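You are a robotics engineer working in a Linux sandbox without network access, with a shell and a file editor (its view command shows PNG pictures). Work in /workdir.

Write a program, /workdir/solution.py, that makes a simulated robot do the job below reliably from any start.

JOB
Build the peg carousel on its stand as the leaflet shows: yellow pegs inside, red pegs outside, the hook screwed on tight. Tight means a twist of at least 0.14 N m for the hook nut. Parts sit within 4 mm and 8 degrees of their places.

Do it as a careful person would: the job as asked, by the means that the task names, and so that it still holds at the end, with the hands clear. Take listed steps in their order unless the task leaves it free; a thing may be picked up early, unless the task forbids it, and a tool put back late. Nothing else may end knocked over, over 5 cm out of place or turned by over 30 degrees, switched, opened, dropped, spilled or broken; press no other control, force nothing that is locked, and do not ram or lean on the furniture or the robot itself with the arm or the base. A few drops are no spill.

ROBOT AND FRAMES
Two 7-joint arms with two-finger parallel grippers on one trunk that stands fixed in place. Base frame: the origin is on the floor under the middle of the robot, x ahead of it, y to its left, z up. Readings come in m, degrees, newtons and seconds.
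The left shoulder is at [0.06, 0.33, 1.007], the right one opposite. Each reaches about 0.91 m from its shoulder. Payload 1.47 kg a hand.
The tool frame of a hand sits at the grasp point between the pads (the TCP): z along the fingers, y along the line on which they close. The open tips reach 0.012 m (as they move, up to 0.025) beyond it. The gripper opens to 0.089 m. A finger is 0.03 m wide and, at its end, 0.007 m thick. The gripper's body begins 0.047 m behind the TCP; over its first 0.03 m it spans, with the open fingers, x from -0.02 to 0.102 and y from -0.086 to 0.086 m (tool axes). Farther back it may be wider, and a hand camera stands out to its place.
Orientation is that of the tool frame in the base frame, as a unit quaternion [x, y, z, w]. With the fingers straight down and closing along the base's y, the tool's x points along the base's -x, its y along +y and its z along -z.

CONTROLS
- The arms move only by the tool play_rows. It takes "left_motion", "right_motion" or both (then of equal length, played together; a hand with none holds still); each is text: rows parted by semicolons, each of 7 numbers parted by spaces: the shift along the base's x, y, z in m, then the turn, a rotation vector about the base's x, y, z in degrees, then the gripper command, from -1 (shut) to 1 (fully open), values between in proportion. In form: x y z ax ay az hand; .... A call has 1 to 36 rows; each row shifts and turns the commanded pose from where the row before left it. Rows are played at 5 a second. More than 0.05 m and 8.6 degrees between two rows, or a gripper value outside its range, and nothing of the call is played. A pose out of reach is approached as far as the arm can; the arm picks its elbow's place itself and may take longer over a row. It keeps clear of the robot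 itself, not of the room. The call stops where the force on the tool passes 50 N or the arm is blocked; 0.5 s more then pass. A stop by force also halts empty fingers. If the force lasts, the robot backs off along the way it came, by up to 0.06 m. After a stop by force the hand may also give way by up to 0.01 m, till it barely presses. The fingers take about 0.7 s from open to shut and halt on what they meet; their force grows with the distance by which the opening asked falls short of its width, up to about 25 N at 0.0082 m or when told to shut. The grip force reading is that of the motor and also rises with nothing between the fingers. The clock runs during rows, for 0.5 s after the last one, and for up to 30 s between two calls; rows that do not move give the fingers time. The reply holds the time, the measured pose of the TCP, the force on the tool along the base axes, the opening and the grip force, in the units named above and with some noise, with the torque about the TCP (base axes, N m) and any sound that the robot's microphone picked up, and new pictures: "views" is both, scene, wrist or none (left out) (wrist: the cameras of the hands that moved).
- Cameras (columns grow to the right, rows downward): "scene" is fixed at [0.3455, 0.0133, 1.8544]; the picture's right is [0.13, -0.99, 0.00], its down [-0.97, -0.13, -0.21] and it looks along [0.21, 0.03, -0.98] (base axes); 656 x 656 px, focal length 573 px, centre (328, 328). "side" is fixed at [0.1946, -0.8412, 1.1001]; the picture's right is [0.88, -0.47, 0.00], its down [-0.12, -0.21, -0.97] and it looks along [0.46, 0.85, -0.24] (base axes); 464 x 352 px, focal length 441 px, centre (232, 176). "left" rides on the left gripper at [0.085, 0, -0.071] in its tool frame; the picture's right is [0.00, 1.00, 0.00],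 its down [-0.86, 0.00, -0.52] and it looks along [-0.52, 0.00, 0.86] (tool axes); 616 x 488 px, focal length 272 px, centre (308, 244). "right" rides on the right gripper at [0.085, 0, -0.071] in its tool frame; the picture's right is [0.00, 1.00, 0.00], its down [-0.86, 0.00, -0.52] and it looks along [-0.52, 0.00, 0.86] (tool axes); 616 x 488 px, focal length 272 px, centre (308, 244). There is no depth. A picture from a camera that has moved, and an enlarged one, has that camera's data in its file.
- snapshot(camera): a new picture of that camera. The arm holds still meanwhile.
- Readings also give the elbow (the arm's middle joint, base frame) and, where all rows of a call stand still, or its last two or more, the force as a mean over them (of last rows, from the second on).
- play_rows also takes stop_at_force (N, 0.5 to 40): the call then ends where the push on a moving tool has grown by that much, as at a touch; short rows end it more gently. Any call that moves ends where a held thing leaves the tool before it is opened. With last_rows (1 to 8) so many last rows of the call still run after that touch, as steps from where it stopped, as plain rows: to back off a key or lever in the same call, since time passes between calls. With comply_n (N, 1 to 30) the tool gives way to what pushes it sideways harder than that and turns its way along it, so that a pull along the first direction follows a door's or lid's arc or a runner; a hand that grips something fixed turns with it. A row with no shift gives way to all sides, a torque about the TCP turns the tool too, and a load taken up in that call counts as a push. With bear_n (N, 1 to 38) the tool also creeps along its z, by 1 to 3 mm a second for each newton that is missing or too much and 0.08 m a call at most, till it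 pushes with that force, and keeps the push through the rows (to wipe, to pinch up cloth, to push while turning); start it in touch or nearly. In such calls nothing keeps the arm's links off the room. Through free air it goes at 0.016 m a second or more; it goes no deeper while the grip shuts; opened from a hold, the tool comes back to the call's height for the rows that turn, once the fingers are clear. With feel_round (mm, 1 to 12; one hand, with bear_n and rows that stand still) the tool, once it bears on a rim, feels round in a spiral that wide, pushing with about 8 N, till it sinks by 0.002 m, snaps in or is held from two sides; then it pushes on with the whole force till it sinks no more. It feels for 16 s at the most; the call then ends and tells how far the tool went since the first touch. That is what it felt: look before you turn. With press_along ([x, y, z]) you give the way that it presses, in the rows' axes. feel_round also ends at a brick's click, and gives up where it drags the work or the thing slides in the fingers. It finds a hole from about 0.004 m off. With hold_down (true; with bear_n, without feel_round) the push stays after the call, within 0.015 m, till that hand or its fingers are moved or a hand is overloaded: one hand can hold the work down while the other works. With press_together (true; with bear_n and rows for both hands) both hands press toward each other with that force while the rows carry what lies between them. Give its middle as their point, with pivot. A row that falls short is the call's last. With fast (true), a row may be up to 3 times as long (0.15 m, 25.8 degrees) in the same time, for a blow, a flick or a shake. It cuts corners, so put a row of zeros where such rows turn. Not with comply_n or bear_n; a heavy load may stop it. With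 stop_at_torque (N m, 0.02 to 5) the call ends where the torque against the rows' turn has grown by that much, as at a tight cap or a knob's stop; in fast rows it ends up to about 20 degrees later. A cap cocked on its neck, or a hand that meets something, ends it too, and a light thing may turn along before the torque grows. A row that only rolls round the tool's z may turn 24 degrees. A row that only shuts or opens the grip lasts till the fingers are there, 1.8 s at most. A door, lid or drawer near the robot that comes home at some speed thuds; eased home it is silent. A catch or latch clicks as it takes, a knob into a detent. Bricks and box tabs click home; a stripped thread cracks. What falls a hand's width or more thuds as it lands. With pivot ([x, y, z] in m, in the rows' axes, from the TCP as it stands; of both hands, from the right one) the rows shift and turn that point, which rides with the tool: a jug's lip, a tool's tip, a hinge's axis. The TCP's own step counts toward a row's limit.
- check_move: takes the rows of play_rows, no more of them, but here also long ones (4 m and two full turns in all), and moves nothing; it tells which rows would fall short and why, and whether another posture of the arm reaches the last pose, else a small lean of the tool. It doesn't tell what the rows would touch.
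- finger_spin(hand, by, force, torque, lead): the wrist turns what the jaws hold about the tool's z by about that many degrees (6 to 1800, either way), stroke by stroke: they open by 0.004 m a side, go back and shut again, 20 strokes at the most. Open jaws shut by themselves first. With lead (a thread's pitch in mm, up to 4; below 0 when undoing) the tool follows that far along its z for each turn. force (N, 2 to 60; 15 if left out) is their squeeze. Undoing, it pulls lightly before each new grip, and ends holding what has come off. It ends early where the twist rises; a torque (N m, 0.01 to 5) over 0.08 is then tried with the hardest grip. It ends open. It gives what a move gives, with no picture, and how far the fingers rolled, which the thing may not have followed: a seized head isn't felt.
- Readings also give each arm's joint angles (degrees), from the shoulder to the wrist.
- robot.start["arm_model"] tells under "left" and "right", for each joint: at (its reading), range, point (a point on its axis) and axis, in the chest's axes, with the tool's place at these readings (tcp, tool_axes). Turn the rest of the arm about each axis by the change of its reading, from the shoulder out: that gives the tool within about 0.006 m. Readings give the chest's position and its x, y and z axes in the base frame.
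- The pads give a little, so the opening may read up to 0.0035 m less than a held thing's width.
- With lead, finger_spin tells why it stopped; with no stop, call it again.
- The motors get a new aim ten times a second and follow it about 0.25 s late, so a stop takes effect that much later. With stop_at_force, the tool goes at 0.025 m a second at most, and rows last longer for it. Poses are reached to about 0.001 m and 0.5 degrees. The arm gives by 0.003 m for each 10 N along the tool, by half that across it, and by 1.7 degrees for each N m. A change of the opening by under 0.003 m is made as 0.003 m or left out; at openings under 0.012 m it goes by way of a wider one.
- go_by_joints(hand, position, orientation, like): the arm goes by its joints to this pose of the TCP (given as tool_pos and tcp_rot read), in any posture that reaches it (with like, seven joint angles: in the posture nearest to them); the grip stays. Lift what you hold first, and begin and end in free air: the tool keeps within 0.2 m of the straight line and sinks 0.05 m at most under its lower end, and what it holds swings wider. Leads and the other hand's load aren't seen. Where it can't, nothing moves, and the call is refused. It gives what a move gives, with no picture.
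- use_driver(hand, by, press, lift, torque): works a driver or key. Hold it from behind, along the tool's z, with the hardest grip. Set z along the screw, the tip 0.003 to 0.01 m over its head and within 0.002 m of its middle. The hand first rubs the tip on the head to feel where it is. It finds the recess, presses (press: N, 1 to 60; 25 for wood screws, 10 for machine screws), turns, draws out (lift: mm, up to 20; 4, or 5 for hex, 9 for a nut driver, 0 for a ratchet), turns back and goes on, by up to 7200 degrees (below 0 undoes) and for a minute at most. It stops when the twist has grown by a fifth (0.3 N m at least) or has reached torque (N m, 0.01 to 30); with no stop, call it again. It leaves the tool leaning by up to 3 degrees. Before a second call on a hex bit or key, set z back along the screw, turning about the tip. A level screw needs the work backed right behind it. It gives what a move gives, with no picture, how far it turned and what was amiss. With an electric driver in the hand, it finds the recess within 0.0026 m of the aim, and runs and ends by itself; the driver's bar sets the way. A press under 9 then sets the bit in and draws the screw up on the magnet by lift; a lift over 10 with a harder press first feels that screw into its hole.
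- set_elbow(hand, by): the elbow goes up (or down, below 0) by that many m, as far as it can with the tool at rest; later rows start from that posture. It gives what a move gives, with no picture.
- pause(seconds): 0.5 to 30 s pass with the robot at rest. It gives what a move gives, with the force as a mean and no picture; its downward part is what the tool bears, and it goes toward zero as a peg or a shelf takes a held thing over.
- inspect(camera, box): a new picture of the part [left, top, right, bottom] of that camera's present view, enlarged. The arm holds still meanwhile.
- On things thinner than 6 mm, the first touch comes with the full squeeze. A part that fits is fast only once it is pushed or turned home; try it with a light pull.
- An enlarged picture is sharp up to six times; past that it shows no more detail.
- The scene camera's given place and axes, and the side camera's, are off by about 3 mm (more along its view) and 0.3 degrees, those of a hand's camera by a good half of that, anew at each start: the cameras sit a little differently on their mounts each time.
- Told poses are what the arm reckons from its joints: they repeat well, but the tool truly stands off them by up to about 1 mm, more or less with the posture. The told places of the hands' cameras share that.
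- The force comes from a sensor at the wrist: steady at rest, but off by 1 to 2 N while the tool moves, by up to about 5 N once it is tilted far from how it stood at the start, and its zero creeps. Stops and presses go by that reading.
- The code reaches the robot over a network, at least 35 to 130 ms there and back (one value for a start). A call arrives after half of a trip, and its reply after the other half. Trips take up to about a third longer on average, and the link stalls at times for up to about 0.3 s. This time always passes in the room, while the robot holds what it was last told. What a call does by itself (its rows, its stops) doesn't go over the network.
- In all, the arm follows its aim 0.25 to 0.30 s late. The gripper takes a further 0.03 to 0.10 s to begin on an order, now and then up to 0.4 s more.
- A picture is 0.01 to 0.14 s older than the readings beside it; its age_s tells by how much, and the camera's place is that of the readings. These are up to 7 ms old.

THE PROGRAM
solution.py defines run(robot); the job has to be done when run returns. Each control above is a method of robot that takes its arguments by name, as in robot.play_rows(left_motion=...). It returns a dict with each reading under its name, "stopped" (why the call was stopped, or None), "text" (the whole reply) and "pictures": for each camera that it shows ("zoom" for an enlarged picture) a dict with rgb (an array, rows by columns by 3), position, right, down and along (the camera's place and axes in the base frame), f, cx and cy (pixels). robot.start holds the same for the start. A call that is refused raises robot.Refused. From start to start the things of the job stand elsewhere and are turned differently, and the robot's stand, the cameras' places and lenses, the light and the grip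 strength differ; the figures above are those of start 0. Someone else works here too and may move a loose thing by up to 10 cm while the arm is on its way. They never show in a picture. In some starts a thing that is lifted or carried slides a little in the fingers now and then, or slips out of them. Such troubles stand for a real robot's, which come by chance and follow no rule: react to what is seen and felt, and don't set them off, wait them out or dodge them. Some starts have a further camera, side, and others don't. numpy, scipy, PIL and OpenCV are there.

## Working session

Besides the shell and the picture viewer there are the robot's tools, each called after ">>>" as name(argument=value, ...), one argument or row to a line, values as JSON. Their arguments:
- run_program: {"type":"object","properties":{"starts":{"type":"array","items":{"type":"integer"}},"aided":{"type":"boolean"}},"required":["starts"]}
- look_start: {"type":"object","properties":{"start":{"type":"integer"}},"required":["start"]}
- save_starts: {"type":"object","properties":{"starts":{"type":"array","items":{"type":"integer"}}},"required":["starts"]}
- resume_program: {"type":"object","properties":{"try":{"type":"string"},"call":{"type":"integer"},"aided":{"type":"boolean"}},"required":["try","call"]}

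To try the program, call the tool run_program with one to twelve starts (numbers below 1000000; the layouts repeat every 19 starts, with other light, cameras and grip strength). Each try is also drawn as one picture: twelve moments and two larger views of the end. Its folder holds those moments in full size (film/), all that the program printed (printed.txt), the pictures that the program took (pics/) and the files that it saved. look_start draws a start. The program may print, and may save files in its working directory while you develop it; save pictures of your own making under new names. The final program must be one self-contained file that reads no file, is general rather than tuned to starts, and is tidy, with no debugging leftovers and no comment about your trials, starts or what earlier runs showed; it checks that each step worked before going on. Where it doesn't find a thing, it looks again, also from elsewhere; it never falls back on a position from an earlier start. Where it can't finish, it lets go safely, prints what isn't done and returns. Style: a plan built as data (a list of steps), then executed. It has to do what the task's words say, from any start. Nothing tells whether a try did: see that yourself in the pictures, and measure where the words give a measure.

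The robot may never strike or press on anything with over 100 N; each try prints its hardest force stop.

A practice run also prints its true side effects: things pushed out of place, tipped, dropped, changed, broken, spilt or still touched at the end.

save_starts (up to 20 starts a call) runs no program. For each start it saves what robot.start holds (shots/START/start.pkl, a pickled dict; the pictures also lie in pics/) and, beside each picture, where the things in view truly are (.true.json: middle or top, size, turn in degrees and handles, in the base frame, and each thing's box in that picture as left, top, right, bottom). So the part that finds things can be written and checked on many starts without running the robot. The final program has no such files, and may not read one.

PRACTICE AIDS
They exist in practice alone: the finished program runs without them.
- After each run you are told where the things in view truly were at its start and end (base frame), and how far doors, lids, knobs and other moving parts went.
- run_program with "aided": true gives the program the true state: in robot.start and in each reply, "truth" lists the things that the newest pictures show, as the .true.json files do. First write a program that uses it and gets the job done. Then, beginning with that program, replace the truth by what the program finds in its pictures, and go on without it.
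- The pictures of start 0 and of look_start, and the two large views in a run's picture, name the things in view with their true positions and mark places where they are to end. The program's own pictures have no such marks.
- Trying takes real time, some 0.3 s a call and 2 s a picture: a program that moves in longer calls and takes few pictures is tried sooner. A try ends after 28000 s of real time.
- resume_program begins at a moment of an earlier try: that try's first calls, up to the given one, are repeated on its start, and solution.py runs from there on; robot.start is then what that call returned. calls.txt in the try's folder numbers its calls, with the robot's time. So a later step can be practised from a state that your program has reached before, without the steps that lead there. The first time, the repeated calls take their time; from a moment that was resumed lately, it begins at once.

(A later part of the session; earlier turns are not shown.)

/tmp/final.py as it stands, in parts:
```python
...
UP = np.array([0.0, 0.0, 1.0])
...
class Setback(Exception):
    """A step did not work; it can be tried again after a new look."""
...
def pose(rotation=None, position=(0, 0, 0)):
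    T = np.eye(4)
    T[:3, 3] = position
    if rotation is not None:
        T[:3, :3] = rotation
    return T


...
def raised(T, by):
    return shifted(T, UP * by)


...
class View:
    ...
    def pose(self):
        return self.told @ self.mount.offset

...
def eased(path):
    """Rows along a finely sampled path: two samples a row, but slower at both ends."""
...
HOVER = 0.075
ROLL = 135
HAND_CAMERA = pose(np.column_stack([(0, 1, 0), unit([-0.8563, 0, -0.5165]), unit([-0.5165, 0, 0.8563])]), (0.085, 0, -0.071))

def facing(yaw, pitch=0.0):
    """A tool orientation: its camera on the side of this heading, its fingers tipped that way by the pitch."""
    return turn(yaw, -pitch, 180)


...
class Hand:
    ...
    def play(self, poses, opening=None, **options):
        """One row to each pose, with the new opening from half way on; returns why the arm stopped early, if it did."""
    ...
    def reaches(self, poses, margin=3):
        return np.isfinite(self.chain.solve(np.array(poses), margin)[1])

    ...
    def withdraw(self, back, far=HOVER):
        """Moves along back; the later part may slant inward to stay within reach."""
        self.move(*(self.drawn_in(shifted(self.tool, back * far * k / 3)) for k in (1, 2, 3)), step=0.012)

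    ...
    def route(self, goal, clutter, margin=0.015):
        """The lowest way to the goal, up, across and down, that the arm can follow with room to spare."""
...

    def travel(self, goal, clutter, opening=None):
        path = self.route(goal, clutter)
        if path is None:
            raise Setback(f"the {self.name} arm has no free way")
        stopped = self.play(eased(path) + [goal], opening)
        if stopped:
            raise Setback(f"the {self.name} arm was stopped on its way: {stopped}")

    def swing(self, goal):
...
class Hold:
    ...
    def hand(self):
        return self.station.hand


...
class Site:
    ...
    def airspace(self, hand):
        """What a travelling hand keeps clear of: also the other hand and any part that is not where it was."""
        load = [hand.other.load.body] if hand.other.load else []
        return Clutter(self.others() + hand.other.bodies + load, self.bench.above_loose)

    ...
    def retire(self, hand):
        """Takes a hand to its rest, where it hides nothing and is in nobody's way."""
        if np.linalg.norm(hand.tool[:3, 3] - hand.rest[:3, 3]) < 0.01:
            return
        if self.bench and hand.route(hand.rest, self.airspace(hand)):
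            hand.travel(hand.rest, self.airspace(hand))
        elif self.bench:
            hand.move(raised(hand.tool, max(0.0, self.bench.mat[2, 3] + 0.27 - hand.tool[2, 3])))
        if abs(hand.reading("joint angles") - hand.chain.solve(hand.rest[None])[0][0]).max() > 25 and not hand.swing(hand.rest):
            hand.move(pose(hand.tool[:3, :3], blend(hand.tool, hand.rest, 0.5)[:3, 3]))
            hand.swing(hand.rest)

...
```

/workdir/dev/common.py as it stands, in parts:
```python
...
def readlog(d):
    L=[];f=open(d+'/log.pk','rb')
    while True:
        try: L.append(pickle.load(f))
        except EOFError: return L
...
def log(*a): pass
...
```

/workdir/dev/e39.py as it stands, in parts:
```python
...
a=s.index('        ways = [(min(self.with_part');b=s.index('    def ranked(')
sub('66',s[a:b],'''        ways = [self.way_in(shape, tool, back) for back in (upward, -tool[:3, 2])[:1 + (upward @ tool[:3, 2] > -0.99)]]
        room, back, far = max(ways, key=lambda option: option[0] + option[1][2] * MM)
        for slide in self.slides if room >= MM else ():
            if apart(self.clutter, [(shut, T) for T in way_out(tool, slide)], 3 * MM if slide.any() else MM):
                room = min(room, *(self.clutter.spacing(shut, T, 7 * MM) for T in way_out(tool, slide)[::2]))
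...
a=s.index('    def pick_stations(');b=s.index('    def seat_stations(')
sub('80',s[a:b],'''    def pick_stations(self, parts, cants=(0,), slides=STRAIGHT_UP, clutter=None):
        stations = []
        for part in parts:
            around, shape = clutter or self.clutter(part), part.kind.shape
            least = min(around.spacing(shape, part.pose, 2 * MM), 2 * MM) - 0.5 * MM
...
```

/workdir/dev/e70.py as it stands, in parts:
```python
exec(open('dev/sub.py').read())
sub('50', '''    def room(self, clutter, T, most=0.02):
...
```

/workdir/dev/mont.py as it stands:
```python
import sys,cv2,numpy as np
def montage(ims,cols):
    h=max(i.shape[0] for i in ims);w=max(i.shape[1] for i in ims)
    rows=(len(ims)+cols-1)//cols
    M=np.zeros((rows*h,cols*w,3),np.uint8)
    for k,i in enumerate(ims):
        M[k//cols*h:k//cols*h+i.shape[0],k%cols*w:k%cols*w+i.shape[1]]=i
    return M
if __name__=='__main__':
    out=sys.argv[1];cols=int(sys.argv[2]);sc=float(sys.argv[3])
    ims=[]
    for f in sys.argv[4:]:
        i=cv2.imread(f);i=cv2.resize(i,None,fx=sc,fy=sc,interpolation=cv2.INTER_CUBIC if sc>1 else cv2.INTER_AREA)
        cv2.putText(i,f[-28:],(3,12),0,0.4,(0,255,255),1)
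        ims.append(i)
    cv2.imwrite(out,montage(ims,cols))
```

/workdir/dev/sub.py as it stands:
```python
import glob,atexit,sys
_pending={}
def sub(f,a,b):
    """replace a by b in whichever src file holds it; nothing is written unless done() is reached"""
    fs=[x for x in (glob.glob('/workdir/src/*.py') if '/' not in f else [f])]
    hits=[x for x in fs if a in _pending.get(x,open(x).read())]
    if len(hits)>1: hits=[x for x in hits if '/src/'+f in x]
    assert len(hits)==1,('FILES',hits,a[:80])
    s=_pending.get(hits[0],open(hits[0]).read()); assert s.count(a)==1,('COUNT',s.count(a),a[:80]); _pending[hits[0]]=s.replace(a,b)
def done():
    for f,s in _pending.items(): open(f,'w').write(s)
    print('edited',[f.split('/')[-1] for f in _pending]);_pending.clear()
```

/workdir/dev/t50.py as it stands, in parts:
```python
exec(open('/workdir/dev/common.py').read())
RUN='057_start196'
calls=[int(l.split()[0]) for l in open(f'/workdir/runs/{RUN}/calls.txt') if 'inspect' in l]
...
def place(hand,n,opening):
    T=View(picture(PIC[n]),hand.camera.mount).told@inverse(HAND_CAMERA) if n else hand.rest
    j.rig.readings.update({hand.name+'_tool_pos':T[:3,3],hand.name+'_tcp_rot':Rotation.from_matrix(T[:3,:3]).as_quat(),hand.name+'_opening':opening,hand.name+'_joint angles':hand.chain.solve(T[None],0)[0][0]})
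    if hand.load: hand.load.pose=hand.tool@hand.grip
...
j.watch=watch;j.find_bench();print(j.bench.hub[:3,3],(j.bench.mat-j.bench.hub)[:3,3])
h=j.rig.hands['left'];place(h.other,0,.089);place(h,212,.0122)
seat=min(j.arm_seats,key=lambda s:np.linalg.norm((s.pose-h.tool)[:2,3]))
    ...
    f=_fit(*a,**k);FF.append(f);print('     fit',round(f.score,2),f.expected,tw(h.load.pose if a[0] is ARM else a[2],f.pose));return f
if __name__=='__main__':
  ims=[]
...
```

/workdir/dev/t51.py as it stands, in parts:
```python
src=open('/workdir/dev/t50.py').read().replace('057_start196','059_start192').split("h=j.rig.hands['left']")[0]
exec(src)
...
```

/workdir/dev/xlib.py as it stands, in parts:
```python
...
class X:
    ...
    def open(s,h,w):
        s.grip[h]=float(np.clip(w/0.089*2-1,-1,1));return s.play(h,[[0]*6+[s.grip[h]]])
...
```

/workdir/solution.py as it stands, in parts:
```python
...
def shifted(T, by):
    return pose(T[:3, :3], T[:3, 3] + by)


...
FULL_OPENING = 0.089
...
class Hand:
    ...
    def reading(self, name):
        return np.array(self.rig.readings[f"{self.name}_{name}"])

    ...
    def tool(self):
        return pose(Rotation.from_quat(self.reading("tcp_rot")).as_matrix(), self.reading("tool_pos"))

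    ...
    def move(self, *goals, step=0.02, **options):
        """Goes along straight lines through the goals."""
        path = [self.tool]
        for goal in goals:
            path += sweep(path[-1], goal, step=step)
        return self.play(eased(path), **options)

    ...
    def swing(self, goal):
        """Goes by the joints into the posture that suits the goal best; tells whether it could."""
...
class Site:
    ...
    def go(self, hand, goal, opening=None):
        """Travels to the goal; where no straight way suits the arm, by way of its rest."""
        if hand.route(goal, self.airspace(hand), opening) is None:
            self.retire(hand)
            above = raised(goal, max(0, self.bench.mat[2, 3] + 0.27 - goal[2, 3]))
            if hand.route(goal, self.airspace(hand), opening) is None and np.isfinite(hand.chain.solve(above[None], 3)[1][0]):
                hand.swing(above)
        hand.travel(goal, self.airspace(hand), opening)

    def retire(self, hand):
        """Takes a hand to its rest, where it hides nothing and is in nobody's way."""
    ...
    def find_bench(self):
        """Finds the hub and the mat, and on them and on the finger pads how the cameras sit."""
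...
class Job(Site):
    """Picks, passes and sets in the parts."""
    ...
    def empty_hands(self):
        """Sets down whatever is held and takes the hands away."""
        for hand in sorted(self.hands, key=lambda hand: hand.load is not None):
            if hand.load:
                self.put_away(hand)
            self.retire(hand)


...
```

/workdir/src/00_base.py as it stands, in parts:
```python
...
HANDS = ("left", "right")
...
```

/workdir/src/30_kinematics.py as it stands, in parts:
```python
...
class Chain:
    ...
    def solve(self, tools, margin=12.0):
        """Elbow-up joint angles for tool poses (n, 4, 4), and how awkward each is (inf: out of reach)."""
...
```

View /workdir/dev/m1.png

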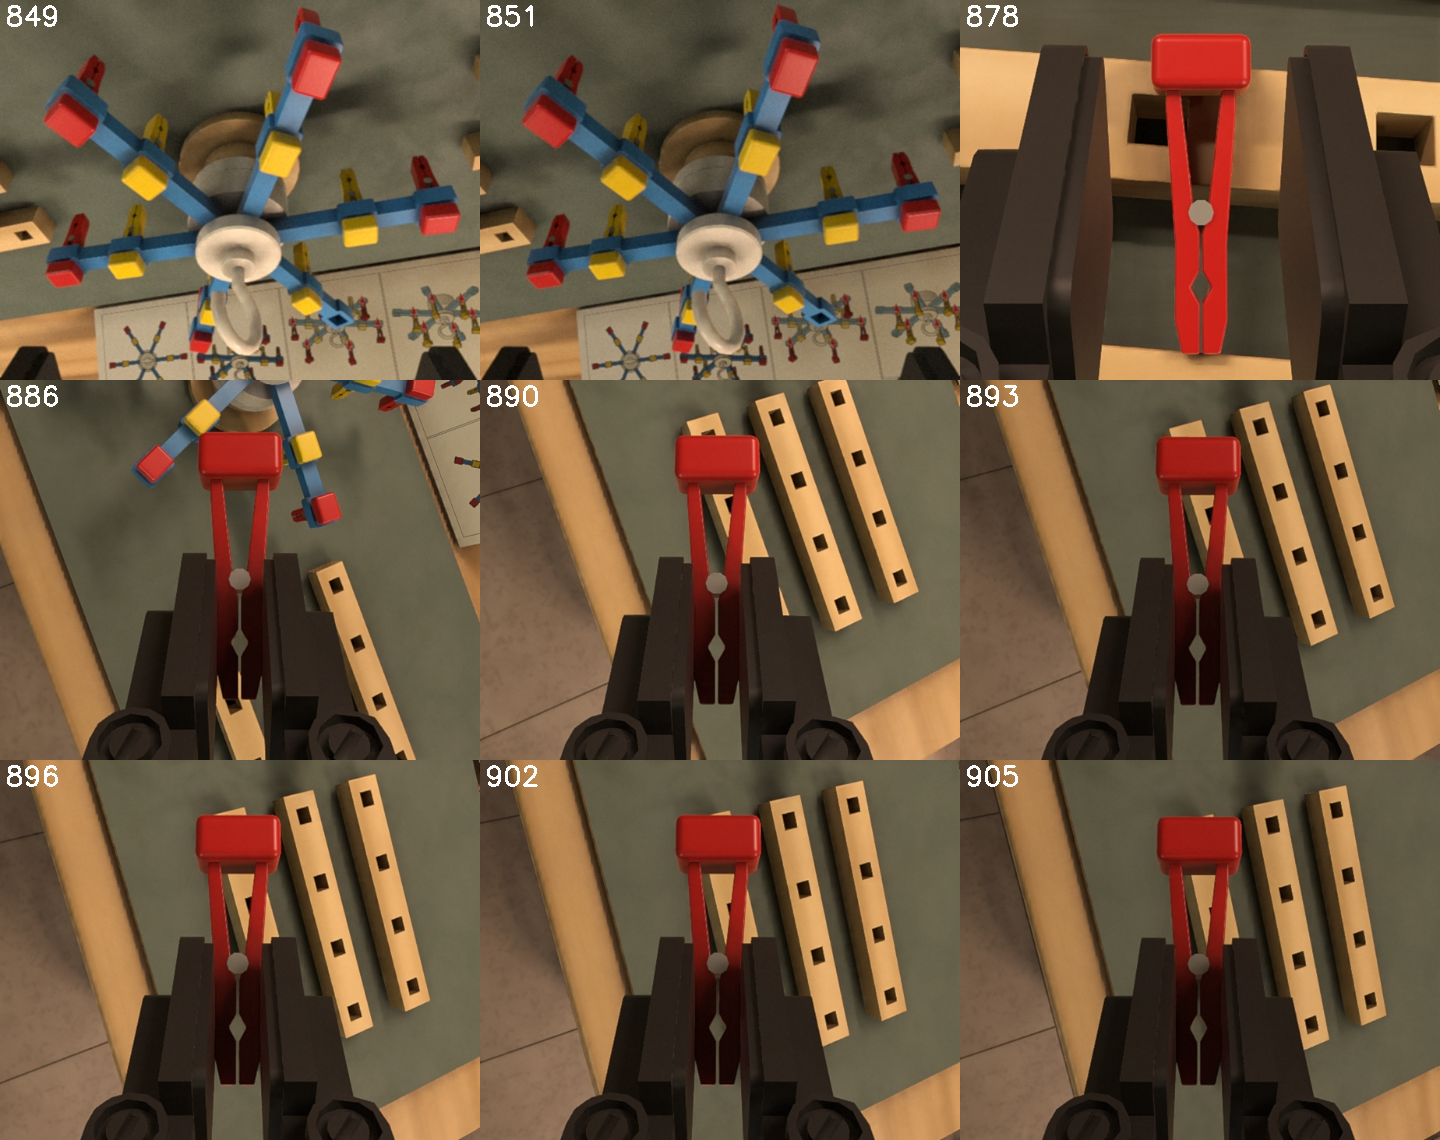

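```bash
cd /workdir && cat src/30_kinematics.py; grep -n "def passed_transfer" -B45 -A40 src/66_planner.py; for d in runs/060*; do stat -c '%y' $d/printed.txt | cut -c12-16; done | tr '\n' ' '; grep -rhoiE "[^.]*(fell short|falls short|out of reach|fall short|limit)[^.]*\." runs/0[0-5]*/printed.txt | sed 's/[0-9.-]\+/N/g' | sort | uniq -c | sort -rn | head -8
cat > dev/t54.py <<'E'
src=open('/workdir/dev/t50.py').read().replace('057_start196','060_start204').split("h=j.rig.hands['left']")[0]
exec(src)
L,Rr=j.rig.hands['left'],j.rig.hands['right']
if __name__=='__main__':
  for n in (878,886,890,893,896,899,902,905):
    place(Rr,n,.01);T=Rr.tool;print(n,np.round(T[:3,3],3),np.round(T[:3,2],2),np.round(T[:3,0],2),Rr.chain.solve(T[None],0))
E
python dev/t54.py
```

```text
# ---------------------------------------------------------------- the robot's arms

def about(axis, angle, vector):
    """Vectors turned about axes that are square to them; all three may be arrays."""
    return vector * np.cos(angle)[..., None] + np.cross(axis, vector) * np.sin(angle)[..., None]


class Chain:
    """One arm's kinematics, with its joint axes as they lie when all readings are zero."""

    SWIVELS = np.radians([5, 20, -10, 35, -25, 50])

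    def __init__(self, model, chest):
        self.points, self.axes = np.array(model["point"]), units(np.array(model["axis"]))
        links = self.links(-np.array(model["at"]))
        self.tool = chest @ links[-1] @ pose(np.array(model["tool_axes"]).T, model["tcp"])
        self.points = np.array([carry(chest @ T, p) for T, p in zip(links, self.points)])
        self.axes = np.array([(chest @ T)[:3, :3] @ a for T, a in zip(links, self.axes)])
        self.sense = np.sign(self.axes.sum(1))
        self.shoulder, self.elbow, self.wrist = self.points[[0, 3, 4]]
        self.range = np.array(model["range"])
        at = self.points / MM
        limbs = ((1, at[0], at[2], 85), (2, at[2], at[3], 80), (3, at[3], at[4], 100), (5, at[4], at[6] - 97 * UP, 70))
        self.limbs = [(link, Shape([np.vstack([a + ball(radius, 45), b + ball(radius, 45)])], 12)) for link, a, b, radius in limbs]

    def links(self, joints):
        """How each link is moved away from where it lies with all readings zero."""
        T, moves = np.eye(4), []
        for point, axis, angle in zip(self.points, self.axes, np.radians(joints)):
            R = spin(axis * angle)
            T = T @ pose(R, point - R @ point)
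            moves.append(T)
        return moves

    def roll(self, joints):
        """The wrist's roll about the tool's z; the two arms count it opposite ways."""
        return joints[..., 6] * self.sense[6]

    def bodies(self, joints):
        links = self.links(joints)
        return [(shape, links[link]) for link, shape in self.limbs]

    def solve(self, tools, margin=12.0):
        """Elbow-up joint angles for tool poses (n, 4, 4), and how awkward each is (inf: out of reach)."""
        upper, fore, hand = self.elbow - self.shoulder, self.wrist - self.elbow, self.tool[:3, 3] - self.wrist
        a, b = np.linalg.norm(upper), np.linalg.norm(fore)
        slant_a, slant_b = np.arctan2(upper[0], upper[2]), np.arctan2(fore[0], fore[2])
        z, tcp = tools[:, None, :3, 2], tools[:, None, :3, 3]
        swivel = -np.sign(self.shoulder[1]) * self.SWIVELS * np.ones((len(tools), 1))
        y5 = units(np.cross(tcp - hand[2] * z - self.shoulder, z)) * np.ones((len(self.SWIVELS), 1))
        for _ in range(12):
            before = y5
            line = tcp - hand[0] * np.cross(y5, z) - hand[2] * z - self.shoulder
            fold = np.arccos(np.clip((dot(line, line) - a * a - b * b) / (2 * a * b), -1, 1))
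            line = units(line)
            y3 = about(line, swivel, units(np.cross(UP, line)))
            z3 = about(y3, -slant_a - np.arctan2(b * np.sin(fold), a + b * np.cos(fold)), line)
            q4 = fold + slant_a - slant_b
            z4 = about(y3, q4, z3)
            y5 = units(y5 + 2 * units(np.cross(z4, z)))
        flip = np.where(np.cross(y3, z3)[..., 2] > 0, -1, 1)
        q1 = np.arctan2(flip * z3[..., 1], flip * z3[..., 0])
        q2 = flip * np.arccos(np.clip(z3[..., 2], -1, 1))
        y2 = np.stack([-np.sin(q1), np.cos(q1), 0 * q1], -1)
        q3, q5, q6, q7 = (np.arctan2(dot(np.cross(u, v), axis), dot(u, v)) for u, v, axis in (
            (y2, y3, z3), (y3, y5, z4), (z4, z, y5), (y5, -tools[:, None, :3, 1], z)))
        joints = np.degrees(np.stack([q1, q2, q3, q4, q5, q6, q7], -1)) * self.sense
        q4, q5, q6, q7 = np.moveaxis(abs(joints[..., 3:]), -1, 0)
        awkward = (abs(self.SWIVELS - self.SWIVELS[0]) + ramp(q4, 60, 35) + ramp(q4, 140, 160) + ramp(q5, 70, 130)
                   + 2 * ramp(q6, 40, 12) + ramp(q6, 120, 160) + 1.5 * ramp(q7, 135, 170))
        allowed = ((joints > self.range[:, 0] + margin) & (joints < self.range[:, 1] - margin)).all(-1)
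        allowed &= (q4 > 34 + margin / 2) & (q4 < 164 - margin / 2) & (joints[..., 5] > 8 + margin / 2)
        awkward[~allowed | (dot(before, y5) < 0.9998)] = np.inf
        rows, best = np.arange(len(tools)), awkward.argmin(1)
        return joints[rows, best], awkward[rows, best]
273-@lru_cache(None)
274-def passing_room(shape, given, taken):
275-    """The least room between two grippers, and between them and the part, while it changes hands."""
276-    if given.pose[2, :3] @ taken.pose[2, :3] > 0.3:
277-        return 0.0
278-    room = 0.01
279-    for still, moving in ((given, taken), (taken, given)):
280-        other = carry(moving.pose @ inverse(still.pose), gripper_shape(still.width).cloud)
281-        other = other[np.linalg.norm(other, axis=1) < 0.25]
282-        opened = gripper_shape(moving.width + PASS_PLAY)
283-        for back in (0, 0.02, 0.045, HOVER):
284-            room = min(room, opened.distance(other + UP * back).min(),
285-                       2 * opened.distance(carry(moving.pose, shape.cloud) + UP * back).min())
286-            if room < 4 * MM:
287-                return room
288-    return room
289-
290-
291-def meeting(kind, giver, given, taker, taken, clutter, spots):
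292-    """The best pass between two hands with these grips, if there is one."""
293-    room = passing_room(kind.shape, given, taken)
294-    if room < 4 * MM:
295-        return None
296-    a, b = given.pose[2, :3], taken.pose[2, :3]
297-    across = unit(a - b) * side_of(taker.name)
298-    down = unit(a + b + 1e-3 * (given.pose[0, :3] - across * (across @ given.pose[0, :3])))
299-    frame = np.column_stack([np.cross(down, across), across, -down])
300-    turns = [turn(yaw, 0, roll) @ turn(0, pitch) @ frame.T for yaw, roll, pitch in
301-             itertools.product((0, -25, 25), (0, -20, 20), (0, -20, -45, 20))]
302-    poses = np.array([pose(R, spot - R @ kind.shape.middle) for R in turns for spot in spots])
303-    cost, postures = 0, []
304-    for hand, grip in ((giver, given), (taker, taken)):
305-        tools = poses @ inverse(grip.pose)
306-        joints, awkward = hand.chain.solve(tools)
307-        cost = cost + awkward + hand.chain.solve(tools @ pose(None, -UP * HOVER), margin=8)[1] + ramp(tools[:, 2, 2], -0.5, 0.3)
308-        postures.append((hand, grip, tools, joints))
309-    cost = cost / 2 + 4 * (poses[:, 2, 3] - poses[:, 2, 3].min())
310-    for k in np.argsort(cost)[:min(12, np.isfinite(cost).sum())]:
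311-        shapes = [(gripper_shape(grip.width + PASS_PLAY), tools[k]) for _, grip, tools, _ in postures]
312-        one, two = (hand.chain.bodies(joints[k])[2:] for hand, _, _, joints in postures)
313-        if all(clutter.gap(*body) >= 0.015 for body in shapes + [(kind.shape, poses[k])]) and apart(Clutter(one, None), two, 0.02):
314-            return Pass(poses[k], taker, taken, 3 + cost[k] + 2 * ramp(room, 10 * MM, 4 * MM))
315-    return None
316-
317-
318:def passed_transfer(picks, places, clutter, spots):
319-    """The best way from any of the picks to any of the places by one pass between the hands, or else by two."""
320-    kind = picks[0].target.kind
321-    firsts, lasts = ([hold for name in HANDS for hold in best_holds([s for s in stations if s.hand.name == name], 24)]
322-                     for stations in (picks, places))
323-    pairs, best = sorted(itertools.product(firsts, lasts), key=lambda pair: pair[0].cost + pair[1].cost), None
324-    meet = lru_cache(None)(lambda *holds: meeting(kind, *holds, clutter, spots))
325-    for first, last in pairs:
326-        if best and best.cost <= first.cost + last.cost + 3.5:
327-            break
328-        step = first.hand is not last.hand and meet(first.hand, first.grip, last.hand, last.grip)
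329-        if step and (not best or first.cost + last.cost + step.cost < best.cost):
330-            best = Transfer(first, last, (step,))
331-    between = {grip.family: grip for grip in sorted(kind.grips, key=lambda grip: -grip.cost) if grip.family[3] % 45 == 0}
332-    between = sorted(between.values(), key=lambda grip: grip.cost)
333-    for first, last in [pair for pair in pairs if pair[0].hand is pair[1].hand][:20]:
334-        hand, other = first.hand, first.hand.other
335-        for grip in between:
336-            if best and best.cost <= first.cost + last.cost + grip.cost + 8:
337-                break
338-            there = passing_room(kind.shape, grip, last.grip) >= 4 * MM and meet(hand, first.grip, other, grip)
339-            back = there and meet(other, grip, hand, last.grip)
340-            if back and (not best or first.cost + last.cost + there.cost + back.cost < best.cost):
341-                best = Transfer(first, last, (there, back))
342-                break
343-    return best
05:28 05:29 05:40 05:25 05:25 05:32 05:25 05:31 05:31 05:37       1 {'stopped': None, 'text': 'left hand would fall short: row N, N (row N: the arm is stretched; short by N
      1 N degrees; no clear posture reaches the last pose from here)', 'left hand would fall short': 'row N, N (row N: the arm is stretched; short by N
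[0.68   0.0414 0.8177] [-0.0201  0.0002 -0.069 ]
878 [ 0.591 -0.212  0.865] [ 0.82  0.06 -0.58] [0.57 0.05 0.82] (array([[ -63.1082,   36.1715,   75.6477,  136.6147, -138.8158,   36.3838,  116.9952]]), array([1.7819]))
886 [ 0.523 -0.092  1.089] [ 0.43  0.48 -0.77] [0.13 0.8  0.58] (array([[ -6.9137, -17.8182,  26.8894, 127.3015,  42.2546,  38.6943, -79.3404]]), array([0.3551]))
890 [ 0.455 -0.225  1.054] [ 0.44  0.46 -0.77] [0.12 0.82 0.56] (array([[ 12.3038, -35.8241,  -6.1212, 147.3809,  32.0868,  41.2639, -88.1924]]), array([0.369]))
893 [ 0.455 -0.21   1.044] [ 0.44  0.44 -0.78] [0.09 0.85 0.52] (array([[ -6.0299, -35.3497,  12.6297, 146.9726,  45.1671,  44.5423, -97.8549]]), array([0.6104]))
896 [ 0.455 -0.195  1.037] [ 0.44  0.42 -0.79] [0.06 0.87 0.49] (array([[ -2.4008, -34.6802,  13.1233, 147.8402,  43.0565,  40.7312, -96.2365]]), array([0.6538]))
899 [ 0.455 -0.189  1.033] [ 0.44  0.4  -0.8 ] [0.04 0.88 0.47] (array([[ -1.0325, -33.9827,  13.566 , 148.1592,  42.0743,  38.9494, -96.0185]]), array([0.7448]))
902 [ 0.455 -0.184  1.029] [ 0.44  0.39 -0.81] [0.03 0.89 0.45] (array([[  0.1342, -33.562 ,  13.8453, 148.384 ,  40.6366,  37.8022, -94.8892]]), array([0.838]))
905 [ 0.454 -0.181  1.026] [ 0.44  0.39 -0.81] [0.02 0.9  0.44] (array([[ -20.9804,  -38.0838,   31.641 ,  146.776 ,   54.8521,   46.3229, -104.953 ]]), array([0.8624]))
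```

```bash
cd /workdir && cat > dev/t55.py <<'E'
exec(open('/workdir/dev/t54.py').read().split("if __name__")[0])
P={}
for n in (841,863,868,873,878,886):
    place(Rr,n,.01);P[n]=Rr.tool.tolist()
open('/workdir/dev/h1.py','w').write('POSES=%r\n'%P+'''
def run(robot):
    job=Job(robot);job.empty_hands();job.find_bench();h=job.rig.hands['right']
    for k in job.hands: job.retire(k)
    call=job.rig.call
    def loud(control,**a):
        try: r=call(control,**a)
        except robot.Refused as e: print('REFUSED',control,e);raise
        print('##',control,len(a.get('right_motion','').split(';')),r['t'],r['stopped'],np.round(h.tool[:3,3],3),h.reading('joint angles'),np.round(h.chain.solve(h.tool[None],0)[0][0]),'|',[l for l in r['text'].splitlines() if not l.startswith(('left_','right_','chest','t:'))]);return r
    job.rig.call=loud
    for n in (863,868,873,878): job.go(h,np.array(POSES[n]),0.025 if n==878 else FULL_OPENING)
    job.go(h,np.array(POSES[886]),0.01)
    print('## retire');job.retire(h)
    if np.linalg.norm((h.tool-h.rest)[:3,3])>0.02:
        for by in (0.1,-0.1):
            print('## elbow',by)
            with suppress(Exception): loud('set_elbow',hand='right',by=by)
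            if h.swing(h.rest): break
        else:
            for d in ((0.06,0,0),(0,0,0.06),(0.06,0,0)):
                print('## step',d);h.move(shifted(h.tool,np.array(d)))
                if h.swing(h.rest): break
    raise RuntimeError('end of probe')
''')
E
python dev/t55.py && cat bak/final_060.py dev/h1.py > solution.py && python -m py_compile solution.py; head -20 dev/common.py
```

```text
[0.68   0.0414 0.8177] [-0.0201  0.0002 -0.069 ]
import sys,glob,json,pickle,os,time
for _f in sorted(glob.glob('/workdir/src/*.py')): exec(compile(open(_f).read(),_f,'exec'))
sys.path.insert(0,'/workdir/dev')
from mont import montage
np.set_printoptions(precision=4,suppress=True,linewidth=170)
def picture(f):
    j=json.load(open(f[:-4]+'.json'));j['rgb']=cv2.imread(f)[...,::-1].copy();return j
def draw(view,items,sc=1,im=None):
    im=cv2.resize(view.rgb[...,::-1].astype('u1'),None,fx=sc,fy=sc,interpolation=cv2.INTER_CUBIC) if im is None else im
    for shape,T,*rest in items:
        w,n,o=visible_edges(shape,T,view,rest[0] if rest else (),1)
        for p,k in zip(view.project(w)[0],o): cv2.circle(im,tuple(((p*sc-.5)*16).astype(int)),12,(0,255,0) if k else (255,0,255),-1,cv2.LINE_AA,4)
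    return im
def ypr(T): return np.round(Rotation.from_matrix(T[:3,:3]).as_euler('ZYX',degrees=True),2)
def readlog(d):
    L=[];f=open(d+'/log.pk','rb')
    while True:
        try: L.append(pickle.load(f))
        except EOFError: return L
class Fake:
```

>>> run_program(
  starts=[204],
  aided=true,
)

```text
start 204: the program crashed; ended at 68 s after 27 calls; force stops 0; side effects: none; picture: runs/061_start204/film.png
truly, at the start (base frame, m): carousel arm middle [0.707, 0.478, 0.751], turned -156.0 degrees; hanging peg middle [0.772, -0.182, 0.779], turned 40.0 degrees; hanging peg middle [0.766, -0.237, 0.779], turned 66.0 degrees; carousel arm middle [0.675, 0.396, 0.768], turned 0.0 degrees; hanging peg middle [0.539, -0.155, 0.779], turned 9.0 degrees; hanging peg middle [0.62, -0.211, 0.774], turned 99.0 degrees; carousel arm middle [0.562, 0.274, 0.756], turned 84.0 degrees; hanging peg middle [0.727, -0.342, 0.779], turned -135.0 degrees; hanging peg middle [0.751, 0.073, 0.779], turned -143.0 degrees; carousel arm middle [0.542, 0.414, 0.756], turned 131.0 degrees; hanging peg middle [0.726, -0.253, 0.779], turned -55.0 degrees; hanging peg middle [0.541, -0.352, 0.779], turned -67.0 degrees; carousel arm middle [0.68, 0.33, 0.771], turned -6.0 degrees; hanging peg middle [0.676, -0.016, 0.779], turned -178.0 degrees; hanging peg middle [0.605, -0.338, 0.779], turned -49.0 degrees; carousel arm middle [0.61, 0.172, 0.756], turned -100.0 degrees
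truly, at the end (base frame, m): carousel arm middle [0.707, 0.478, 0.751], turned -156.0 degrees; hanging peg middle [0.772, -0.182, 0.779], turned 40.0 degrees; hanging peg middle [0.766, -0.237, 0.779], turned 66.0 degrees; carousel arm middle [0.675, 0.396, 0.768], turned 0.0 degrees; hanging peg middle [0.539, -0.155, 0.779], turned 9.0 degrees; hanging peg middle [0.62, -0.211, 0.774], turned 99.0 degrees; carousel arm middle [0.562, 0.274, 0.756], turned 84.0 degrees; hanging peg middle [0.727, -0.342, 0.779], turned -135.0 degrees; hanging peg middle [0.751, 0.073, 0.779], turned -143.0 degrees; carousel arm middle [0.542, 0.414, 0.756], turned 131.0 degrees; hanging peg middle [0.726, -0.253, 0.779], turned -55.0 degrees; hanging peg middle [0.541, -0.352, 0.779], turned -67.0 degrees; carousel arm middle [0.68, 0.33, 0.771], turned -6.0 degrees; hanging peg middle [0.676, -0.016, 0.779], turned -178.0 degrees; hanging peg middle [0.605, -0.338, 0.779], turned -49.0 degrees; carousel arm middle [0.61, 0.172, 0.756], turned -100.0 degrees
## play_rows 19 46.6 None [ 0.563 -0.308  0.986] [-23.9   2.3  23.1 112.8   9.1  60.7 115.3] [-65.   5.  66. 113.   5.  60. 118.] | ["right joints allow a turn about the tool's z of: [60.0, -290.0]"]
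## play_rows 17 50.6 None [ 0.488 -0.137  0.965] [-26.4 -18.5  63.2 138.7 -49.9  39.9 105.2] [ 75.  -9. -32. 136. -69.  57. 116.] | ["right joints allow a turn about the tool's z of: [140.0, -280.0]"]
## play_rows 19 55.1 None [ 0.649 -0.102  0.986] [ 1.000e-01  5.230e+01  5.640e+01  5.030e+01 -4.710e+01  1.014e+02
 -3.600e+01] [ 21.  42.   7.  53. -12.  92. -49.] | ["right joints allow a turn about the tool's z of: [220.0, -140.0]"]
## play_rows 15 58.7 None [ 0.591 -0.211  0.864] [ -47.    20.2   59.2  133.5 -143.6   25.9  135.1] [ -63.   36.   75.  137. -139.   37.  117.] | ["right joints allow a turn about the tool's z of: [110.0, -340.0]"]
## play_rows 15 62.5 None [ 0.523 -0.092  1.088] [-104.   -18.1  103.3   95.6 -126.   -58.6   89.7] [ -7. -18.  27. 127.  42.  39. -79.] | ["right joints allow a turn about the tool's z of: [90.0, -280.0]"]
## retire
## play_rows 3 64.6 None [ 0.523 -0.092  1.088] [-104.   -18.1  103.3   95.7 -126.   -58.6   89.7] [ -7. -18.  27. 128.  42.  39. -79.] | ["right joints allow a turn about the tool's z of: [90.0, -280.0]"]
## go_by_joints 1 68.2 None [ 0.33  -0.511  1.008] [-24.6 -30.1  -7.6 137.9  -4.   72.1 -30. ] [-25. -30.  -7. 138.  -4.  72. -30.] | []
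Traceback (most recent call last):
  File "solution.py", line 2782, in run
    raise RuntimeError('end of probe')
RuntimeError: end of probe
```

```bash
cd /workdir && cp bak/final_060.py solution.py; cat runs/061*/printed.txt | cut -c1-700
```

```text
## play_rows 19 46.6 None [ 0.563 -0.308  0.986] [-23.9   2.3  23.1 112.8   9.1  60.7 115.3] [-65.   5.  66. 113.   5.  60. 118.] | ["right joints allow a turn about the tool's z of: [60.0, -290.0]"]
## play_rows 17 50.6 None [ 0.488 -0.137  0.965] [-26.4 -18.5  63.2 138.7 -49.9  39.9 105.2] [ 75.  -9. -32. 136. -69.  57. 116.] | ["right joints allow a turn about the tool's z of: [140.0, -280.0]"]
## play_rows 19 55.1 None [ 0.649 -0.102  0.986] [ 1.000e-01  5.230e+01  5.640e+01  5.030e+01 -4.710e+01  1.014e+02
 -3.600e+01] [ 21.  42.   7.  53. -12.  92. -49.] | ["right joints allow a turn about the tool's z of: [220.0, -140.0]"]
## play_rows 15 58.7 None [ 0.591 -0.211  0.864] [ -47.    20.2   59.2  133.5 -143.6   25.9  135.1] [ -63.   36.   75.  137. -139.   37.  117.] | ["right joints allow a turn about the tool's z of: [110.0, -340.0]"]
## play_rows 15 62.5 None [ 0.523 -0.092  1.088] [-104.   -18.1  103.3   95.6 -126.   -58.6   89.7] [ -7. -18.  27. 127.  42.  39. -79.] | ["right joints allow a turn about the tool's z of: [90.0, -280.0]"]
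## retire
## play_rows 3 64.6 None [ 0.523 -0.092  1.088] [-104.   -18.1  103.3   95.7 -126.   -58.6   89.7] [ -7. -18.  27. 128.  42.  39. -79.] | ["right joints allow a turn about the tool's z of: [90.0, -280.0]"]
## go_by_joints 1 68.2 None [ 0.33  -0.511  1.008] [-24.6 -30.1  -7.6 137.9  -4.   72.1 -30. ] [-25. -30.  -7. 138.  -4.  72. -30.] | []
Traceback (most recent call last):
  File "solution.py", line 2782, in run
    raise RuntimeError('end of probe')
RuntimeError: end of probe
```

```bash
cd /workdir && ls runs/*/log.pk | wc -l; cat > dev/t56.py <<'E'
exec(open('/workdir/dev/common.py').read())
tot=0;short=0
for f in sorted(glob.glob('/workdir/runs/0[45]*/log.pk')):
    try: L=readlog(os.path.dirname(f))
    except Exception as e: continue
    R=dict(L[0][3]);tot+=1;out=[];was={h:False for h in HANDS}
    for i,e in enumerate(L[1:]):
        rep=e[3]
        if not isinstance(rep,dict):
            if e[1]=='go_by_joints' or e[0]=='go_by_joints': out.append((i,'REF',str(rep)[:150]))
            continue
        B=dict(R);R.update(rep);args=next((a for a in e[:3] if isinstance(a,dict)),{})
        for h in HANDS:
            q=R[h+'_joint angles'];fl=q[5]<0
            if fl!=was[h]: out.append((i,h,'FLIP' if fl else 'back',[a for a in e[:3] if isinstance(a,str)],np.round(B[h+'_joint angles'][4:]).tolist(),np.round(q[4:]).tolist(),round(R[h+'_opening'],3)))
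            was[h]=fl
            m=args.get(h+'_motion')
            if m and not rep.get('stopped') and len(args)==1:
                d=sum(np.array(r.split()[:3],float) for r in m.split(';'));left=np.linalg.norm(np.array(B[h+'_tool_pos'])+d-R[h+'_tool_pos'])
                if left>.008: out.append((i,h,'SHORT',round(left,3),np.round(q[3:]).tolist()))
    if out: print(f.split('/')[3],out[:7],len(out))
print(tot)
E
timeout 200 python dev/t56.py | cut -c1-600
```

```text
98
041_start114 [(208, 'left', 'FLIP', ['play_rows'], [-3.0, 71.0, 86.0], [-12.0, -3.0, 8.0], 0.012), (210, 'left', 'back', ['play_rows'], [-12.0, -3.0, 8.0], [-12.0, 0.0, 8.0], 0.012), (211, 'left', 'FLIP', ['play_rows'], [-12.0, 0.0, 8.0], [-12.0, -3.0, 8.0], 0.012), (213, 'left', 'back', ['play_rows'], [-12.0, -3.0, 8.0], [-12.0, 0.0, 8.0], 0.012), (218, 'left', 'FLIP', ['play_rows'], [-11.0, 0.0, 8.0], [-12.0, -4.0, 8.0], 0.012), (223, 'left', 'back', ['play_rows'], [-11.0, -6.0, 9.0], [-11.0, 2.0, 8.0], 0.023)] 6
044_start124 [(31, 'right', 'SHORT', np.float64(0.016), [42.0, -41.0, 86.0, 16.0]), (56, 'right', 'FLIP', ['play_rows'], [-31.0, 79.0, -90.0], [-37.0, -2.0, 41.0], 0.0), (61, 'right', 'SHORT', np.float64(0.009), [104.0, -36.0, -9.0, 44.0]), (64, 'right', 'back', ['play_rows'], [-37.0, -10.0, 42.0], [-36.0, 0.0, 37.0], 0.0)] 4
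045_start128 [(600, 'left', 'FLIP', ['play_rows'], [-8.0, 0.0, 7.0], [-10.0, -6.0, 9.0], 0.03), (602, 'left', 'back', ['play_rows'], [-10.0, -6.0, 9.0], [-4.0, 7.0, 3.0], 0.016)] 2
045_start133 [(301, 'left', 'FLIP', ['play_rows'], [-17.0, 73.0, 91.0], [-30.0, -2.0, 24.0], 0.012), (303, 'left', 'back', ['play_rows'], [-30.0, -2.0, 24.0], [-30.0, 2.0, 22.0], 0.012), (304, 'left', 'FLIP', ['play_rows'], [-30.0, 2.0, 22.0], [-30.0, -2.0, 24.0], 0.012), (306, 'left', 'back', ['play_rows'], [-30.0, -2.0, 24.0], [-29.0, 2.0, 22.0], 0.012), (311, 'left', 'FLIP', ['play_rows'], [-29.0, 2.0, 22.0], [-29.0, -2.0, 23.0], 0.012), (317, 'left', 'back', ['play_rows'], [-29.0, -5.0, 24.0], [-32.0, 5.0, 23.0], 0.023)] 6
046_start133 [(208, 'left', 'FLIP', ['play_rows'], [-17.0, 72.0, 91.0], [-29.0, -2.0, 21.0], 0.012), (210, 'left', 'back', ['play_rows'], [-29.0, -2.0, 21.0], [-28.0, 2.0, 19.0], 0.012), (211, 'left', 'FLIP', ['play_rows'], [-28.0, 2.0, 19.0], [-29.0, -2.0, 21.0], 0.012), (213, 'left', 'back', ['play_rows'], [-29.0, -2.0, 21.0], [-28.0, 2.0, 19.0], 0.012), (218, 'left', 'FLIP', ['play_rows'], [-27.0, 2.0, 19.0], [-28.0, -2.0, 19.0], 0.012), (223, 'left', 'back', ['play_rows'], [-28.0, -4.0, 21.0], [-30.0, 5.0, 20.0], 0.023)] 6
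046_start139 [(509, 'right', 'FLIP', ['play_rows'], [28.0, 4.0, -48.0], [27.0, -1.0, -50.0], 0.019), (512, 'right', 'back', ['play_rows'], [26.0, -5.0, -52.0], [26.0, 5.0, -47.0], 0.011)] 2
049_start152 [(206, 'left', 'FLIP', ['play_rows'], [-53.0, 3.0, 42.0], [-55.0, -2.0, 46.0], 0.012), (209, 'left', 'back', ['play_rows'], [-55.0, -2.0, 46.0], [-50.0, 8.0, 36.0], 0.023)] 2
049_start154 [(763, 'right', 'FLIP', ['play_rows'], [-18.0, 8.0, 15.0], [-1.0, -2.0, 3.0], 0.029), (766, 'right', 'back', ['play_rows'], [11.0, -9.0, -7.0], [-22.0, 8.0, 18.0], 0.016)] 2
054_start16 [(168, 'right', 'FLIP', ['play_rows'], [-10.0, 69.0, -74.0], [-43.0, -37.0, 65.0], 0.07), (174, 'right', 'back', ['go_by_joints'], [-159.0, -73.0, 122.0], [-4.0, 72.0, -30.0], 0.07)] 2
50
```

```bash
cd /workdir && cat > dev/e71.py <<'E'
exec(open('dev/sub.py').read())
sub('50', '''    def travel(self, goal, clutter, opening=None):
        path = self.route(goal, clutter, opening)
        if path is None:
            raise Setback(f"the {self.name} arm has no free way")
        stopped = self.play(eased(path) + [goal], opening)
        if stopped:
            raise Setback(f"the {self.name} arm was stopped on its way: {stopped}")
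''', '''    def trace(self, path, opening):
        """Goes along a path; tells whether it got to the end."""
        stopped = self.play(eased(path) + path[-1:], opening)
        if stopped:
            raise Setback(f"the {self.name} arm was stopped on its way: {stopped}")
        return np.linalg.norm((self.tool - path[-1])[:3, 3]) < 0.03

    def travel(self, goal, clutter, opening=None):
        """Takes a route to the goal and tells whether it got there; if the wrist folds over on the way, it comes back."""
        path, before = self.route(goal, clutter, opening), self.asked
        if not path or not self.trace(path, opening):
            return False
        if self.reading("joint angles")[5] > FOLDED:
            return True
        self.trace(path[::-1], before)
        return False
''')
sub('50', 'ROLL = 135\n', 'ROLL, FOLDED = 135, -25\n')
sub('70', '''        if hand.route(goal, self.airspace(hand), opening) is None:
            self.retire(hand)
            above = raised(goal, max(0, self.bench.mat[2, 3] + 0.27 - goal[2, 3]))
            if hand.route(goal, self.airspace(hand), opening) is None and np.isfinite(hand.chain.solve(above[None], 3)[1][0]):
                hand.swing(above)
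        hand.travel(goal, self.airspace(hand), opening)
''', '''        if hand.travel(goal, self.airspace(hand), opening):
            return
        self.retire(hand)
        if hand.travel(goal, self.airspace(hand), opening):
            return
        above = raised(goal, max(0, self.bench.mat[2, 3] + 0.27 - goal[2, 3]))
        if not (hand.reaches([above])[0] and hand.swing(above) and hand.travel(goal, self.airspace(hand), opening)):
            raise Setback(f"the {hand.name} arm has no free way")
''')
sub('70', '''        if self.bench and hand.route(hand.rest, self.airspace(hand)):
            hand.travel(hand.rest, self.airspace(hand))
        elif self.bench:
''', '''        if self.bench and not hand.travel(hand.rest, self.airspace(hand)):
''')
done()
E
python dev/e71.py && grep -n "travel(" src/*.py && python dev/final.py && cp solution.py bak/final_062.py && python - <<'E'
s=open('/workdir/dev/h1.py').read()
head=s.split("    for n in (863")[0]
head=head.replace("    job.rig.call=loud\n","")
open('/workdir/dev/h2.py','w').write(head+'''    np.set_printoptions(suppress=True,linewidth=200)
    T=pose(facing(9),(0.539,-0.155,0.812))
    job.go(h,raised(T,.08),.04);h.move(T,step=.008,stop_at_force=7);h.play([],0.);h.withdraw(UP);print('holding',h.reading('opening'))
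    job.rig.call=loud
    job.go(h,np.array(POSES[873]));job.go(h,raised(np.array(POSES[878]),.02))
    print('## to the pass')
    try: job.go(h,np.array(POSES[886]))
    except Setback as e: print('SETBACK',e)
    print('## retire');job.retire(h)
    print('## again, unguarded')
    job.go(h,np.array(POSES[873]));job.go(h,raised(np.array(POSES[878]),.02))
    h.trace(h.route(np.array(POSES[886]),job.airspace(h)),None)
    print('## retire');job.retire(h);print('holding',h.reading('opening'))
    raise RuntimeError('end of probe')
''')
E
cat bak/final_062.py dev/h2.py > solution.py && python -m py_compile solution.py
```

```text
edited ['50_robot.py', '70_site.py']
src/50_robot.py:203:    def travel(self, goal, clutter, opening=None):
src/70_site.py:45:        if hand.travel(goal, self.airspace(hand), opening):
src/70_site.py:48:        if hand.travel(goal, self.airspace(hand), opening):
src/70_site.py:51:        if not (hand.reaches([above])[0] and hand.swing(above) and hand.travel(goal, self.airspace(hand), opening)):
src/70_site.py:58:        if self.bench and not hand.travel(hand.rest, self.airspace(hand)):
src/80_job.py:328:        def travel(start, end, **options):
src/80_job.py:339:            stopped = travel(start, end, stop_at_force=20)
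src/80_job.py:344:        travel(end, PRESS_HOVER)
2768 lines; longest 140
```

>>> run_program(
  starts=[204],
  aided=true,
)

```text
start 204: the program crashed; ended at 86 s after 34 calls; force stops 0; side effects: carousel yellow1 is still touched; picture: runs/062_start204/film.png
truly, at the start (base frame, m): carousel arm middle [0.707, 0.478, 0.751], turned -156.0 degrees; hanging peg middle [0.772, -0.182, 0.779], turned 40.0 degrees; hanging peg middle [0.766, -0.237, 0.779], turned 66.0 degrees; carousel arm middle [0.675, 0.396, 0.768], turned 0.0 degrees; hanging peg middle [0.539, -0.155, 0.779], turned 9.0 degrees; hanging peg middle [0.62, -0.211, 0.774], turned 99.0 degrees; carousel arm middle [0.562, 0.274, 0.756], turned 84.0 degrees; hanging peg middle [0.727, -0.342, 0.779], turned -135.0 degrees; hanging peg middle [0.751, 0.073, 0.779], turned -143.0 degrees; carousel arm middle [0.542, 0.414, 0.756], turned 131.0 degrees; hanging peg middle [0.726, -0.253, 0.779], turned -55.0 degrees; hanging peg middle [0.541, -0.352, 0.779], turned -67.0 degrees; carousel arm middle [0.68, 0.33, 0.771], turned -6.0 degrees; hanging peg middle [0.676, -0.016, 0.779], turned -178.0 degrees; hanging peg middle [0.605, -0.338, 0.779], turned -49.0 degrees; carousel arm middle [0.61, 0.172, 0.756], turned -100.0 degrees
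truly, at the end (base frame, m): carousel arm middle [0.707, 0.478, 0.751], turned -156.0 degrees; hanging peg middle [0.772, -0.182, 0.779], turned 40.0 degrees; hanging peg middle [0.766, -0.237, 0.779], turned 66.0 degrees; carousel arm middle [0.675, 0.396, 0.768], turned 0.0 degrees; hanging peg middle [0.328, -0.511, 0.971], turned 0.0 degrees; hanging peg middle [0.62, -0.211, 0.774], turned 99.0 degrees; carousel arm middle [0.562, 0.274, 0.756], turned 84.0 degrees; hanging peg middle [0.727, -0.342, 0.779], turned -135.0 degrees; hanging peg middle [0.751, 0.073, 0.779], turned -143.0 degrees; carousel arm middle [0.542, 0.414, 0.756], turned 131.0 degrees; hanging peg middle [0.726, -0.253, 0.779], turned -55.0 degrees; hanging peg middle [0.541, -0.352, 0.779], turned -67.0 degrees; carousel arm middle [0.68, 0.33, 0.771], turned -6.0 degrees; hanging peg middle [0.676, -0.016, 0.779], turned -178.0 degrees; hanging peg middle [0.605, -0.338, 0.779], turned -49.0 degrees; carousel arm middle [0.61, 0.172, 0.756], turned -100.0 degrees
holding 0.0156
## play_rows 12 55.6 None [ 0.649 -0.102  0.985] [ 11.2  43.8  26.   53.1 -24.6  93.5 -43.7] [ 21.  41.   7.  54. -12.  91. -49.] | ["right joints allow a turn about the tool's z of: [230.0, -140.0]"]
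## play_rows 15 59.4 None [ 0.591 -0.211  0.884] [ -10.6    9.2   22.4  130.4 -151.1   15.7  153. ] [ -71.   50.   85.  139. -135.   44.  102.] | ["right joints allow a turn about the tool's z of: [120.0, -360.0]"]
## to the pass
## play_rows 16 63.6 None [ 0.523 -0.092  1.088] [ 72.8 -23.9 -45.1 130.2  -3.6  29.2 -47. ] [ -7. -18.  27. 128.  42.  38. -80.] | ["right joints allow a turn about the tool's z of: [250.0, -170.0]"]
## retire
## play_rows 15 67.2 None [ 0.33  -0.511  1.007] [ 18.5 -41.7 -40.3 136.8 -26.2  78.7  -8.2] [-25. -30.  -7. 138.  -4.  72. -30.] | ["right joints allow a turn about the tool's z of: [210.0, -220.0]"]
## go_by_joints 1 68.9 None [ 0.33  -0.511  1.007] [-24.4 -30.2  -7.6 138.1  -4.3  71.9 -29.7] [-25. -30.  -7. 138.  -4.  72. -30.] | []
## again, unguarded
## play_rows 16 72.8 None [ 0.648 -0.103  0.986] [ 14.4  42.8  18.8  53.1 -19.6  92.8 -45.5] [ 20.  42.   7.  54. -12.  92. -49.] | ["right joints allow a turn about the tool's z of: [230.0, -140.0]"]
## play_rows 15 76.6 None [ 0.591 -0.211  0.885] [   0.5    8.5   11.4  130.2 -151.7   15.1  154.9] [ -71.   50.   85.  139. -134.   45.  101.] | ["right joints allow a turn about the tool's z of: [20.0, -360.0]"]
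## play_rows 15 80.5 None [ 0.524 -0.093  1.088] [ 77.6 -25.9 -49.5 129.9  -7.8  29.6 -44.1] [ -7. -18.  27. 127.  43.  39. -80.] | ["right joints allow a turn about the tool's z of: [250.0, -170.0]"]
## retire
## play_rows 15 84.2 None [ 0.329 -0.511  1.007] [ 19.5 -42.3 -40.9 136.6 -26.8  79.3  -8. ] [-25. -30.  -7. 138.  -4.  72. -31.] | ["right joints allow a turn about the tool's z of: [210.0, -220.0]"]
## go_by_joints 1 85.9 None [ 0.33  -0.511  1.006] [-23.9 -30.1  -8.3 138.   -4.2  71.9 -30. ] [-25. -30.  -7. 138.  -4.  72. -31.] | []
holding 0.0156
Traceback (most recent call last):
  File "solution.py", line 2791, in run
    raise RuntimeError('end of probe')
RuntimeError: end of probe
```

```bash
cd /workdir && cp bak/final_060.py solution.py
```

```text
(no output)
```

```bash
cd /workdir && python - <<'E'
s=open('/workdir/dev/h2.py').read()
s=s.replace("    job.go(h,np.array(POSES[873]));job.go(h,raised(np.array(POSES[878]),.02))\n","    job.retire(h);[job.go(h,np.array(POSES[n])) for n in (863,868,873,878)]\n")
s=s.replace(""",'|',[l for l in r['text'].splitlines() if not l.startswith(('left_','right_','chest','t:'))]""",""",'|',[l for l in r['text'].splitlines() if not l.startswith(('left_','right_','chest','t:','right joints allow'))]""")
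open('/workdir/dev/h3.py','w').write(s)
E
cat bak/final_062.py dev/h3.py > solution.py && python -m py_compile solution.py
```

```text
(no output)
```

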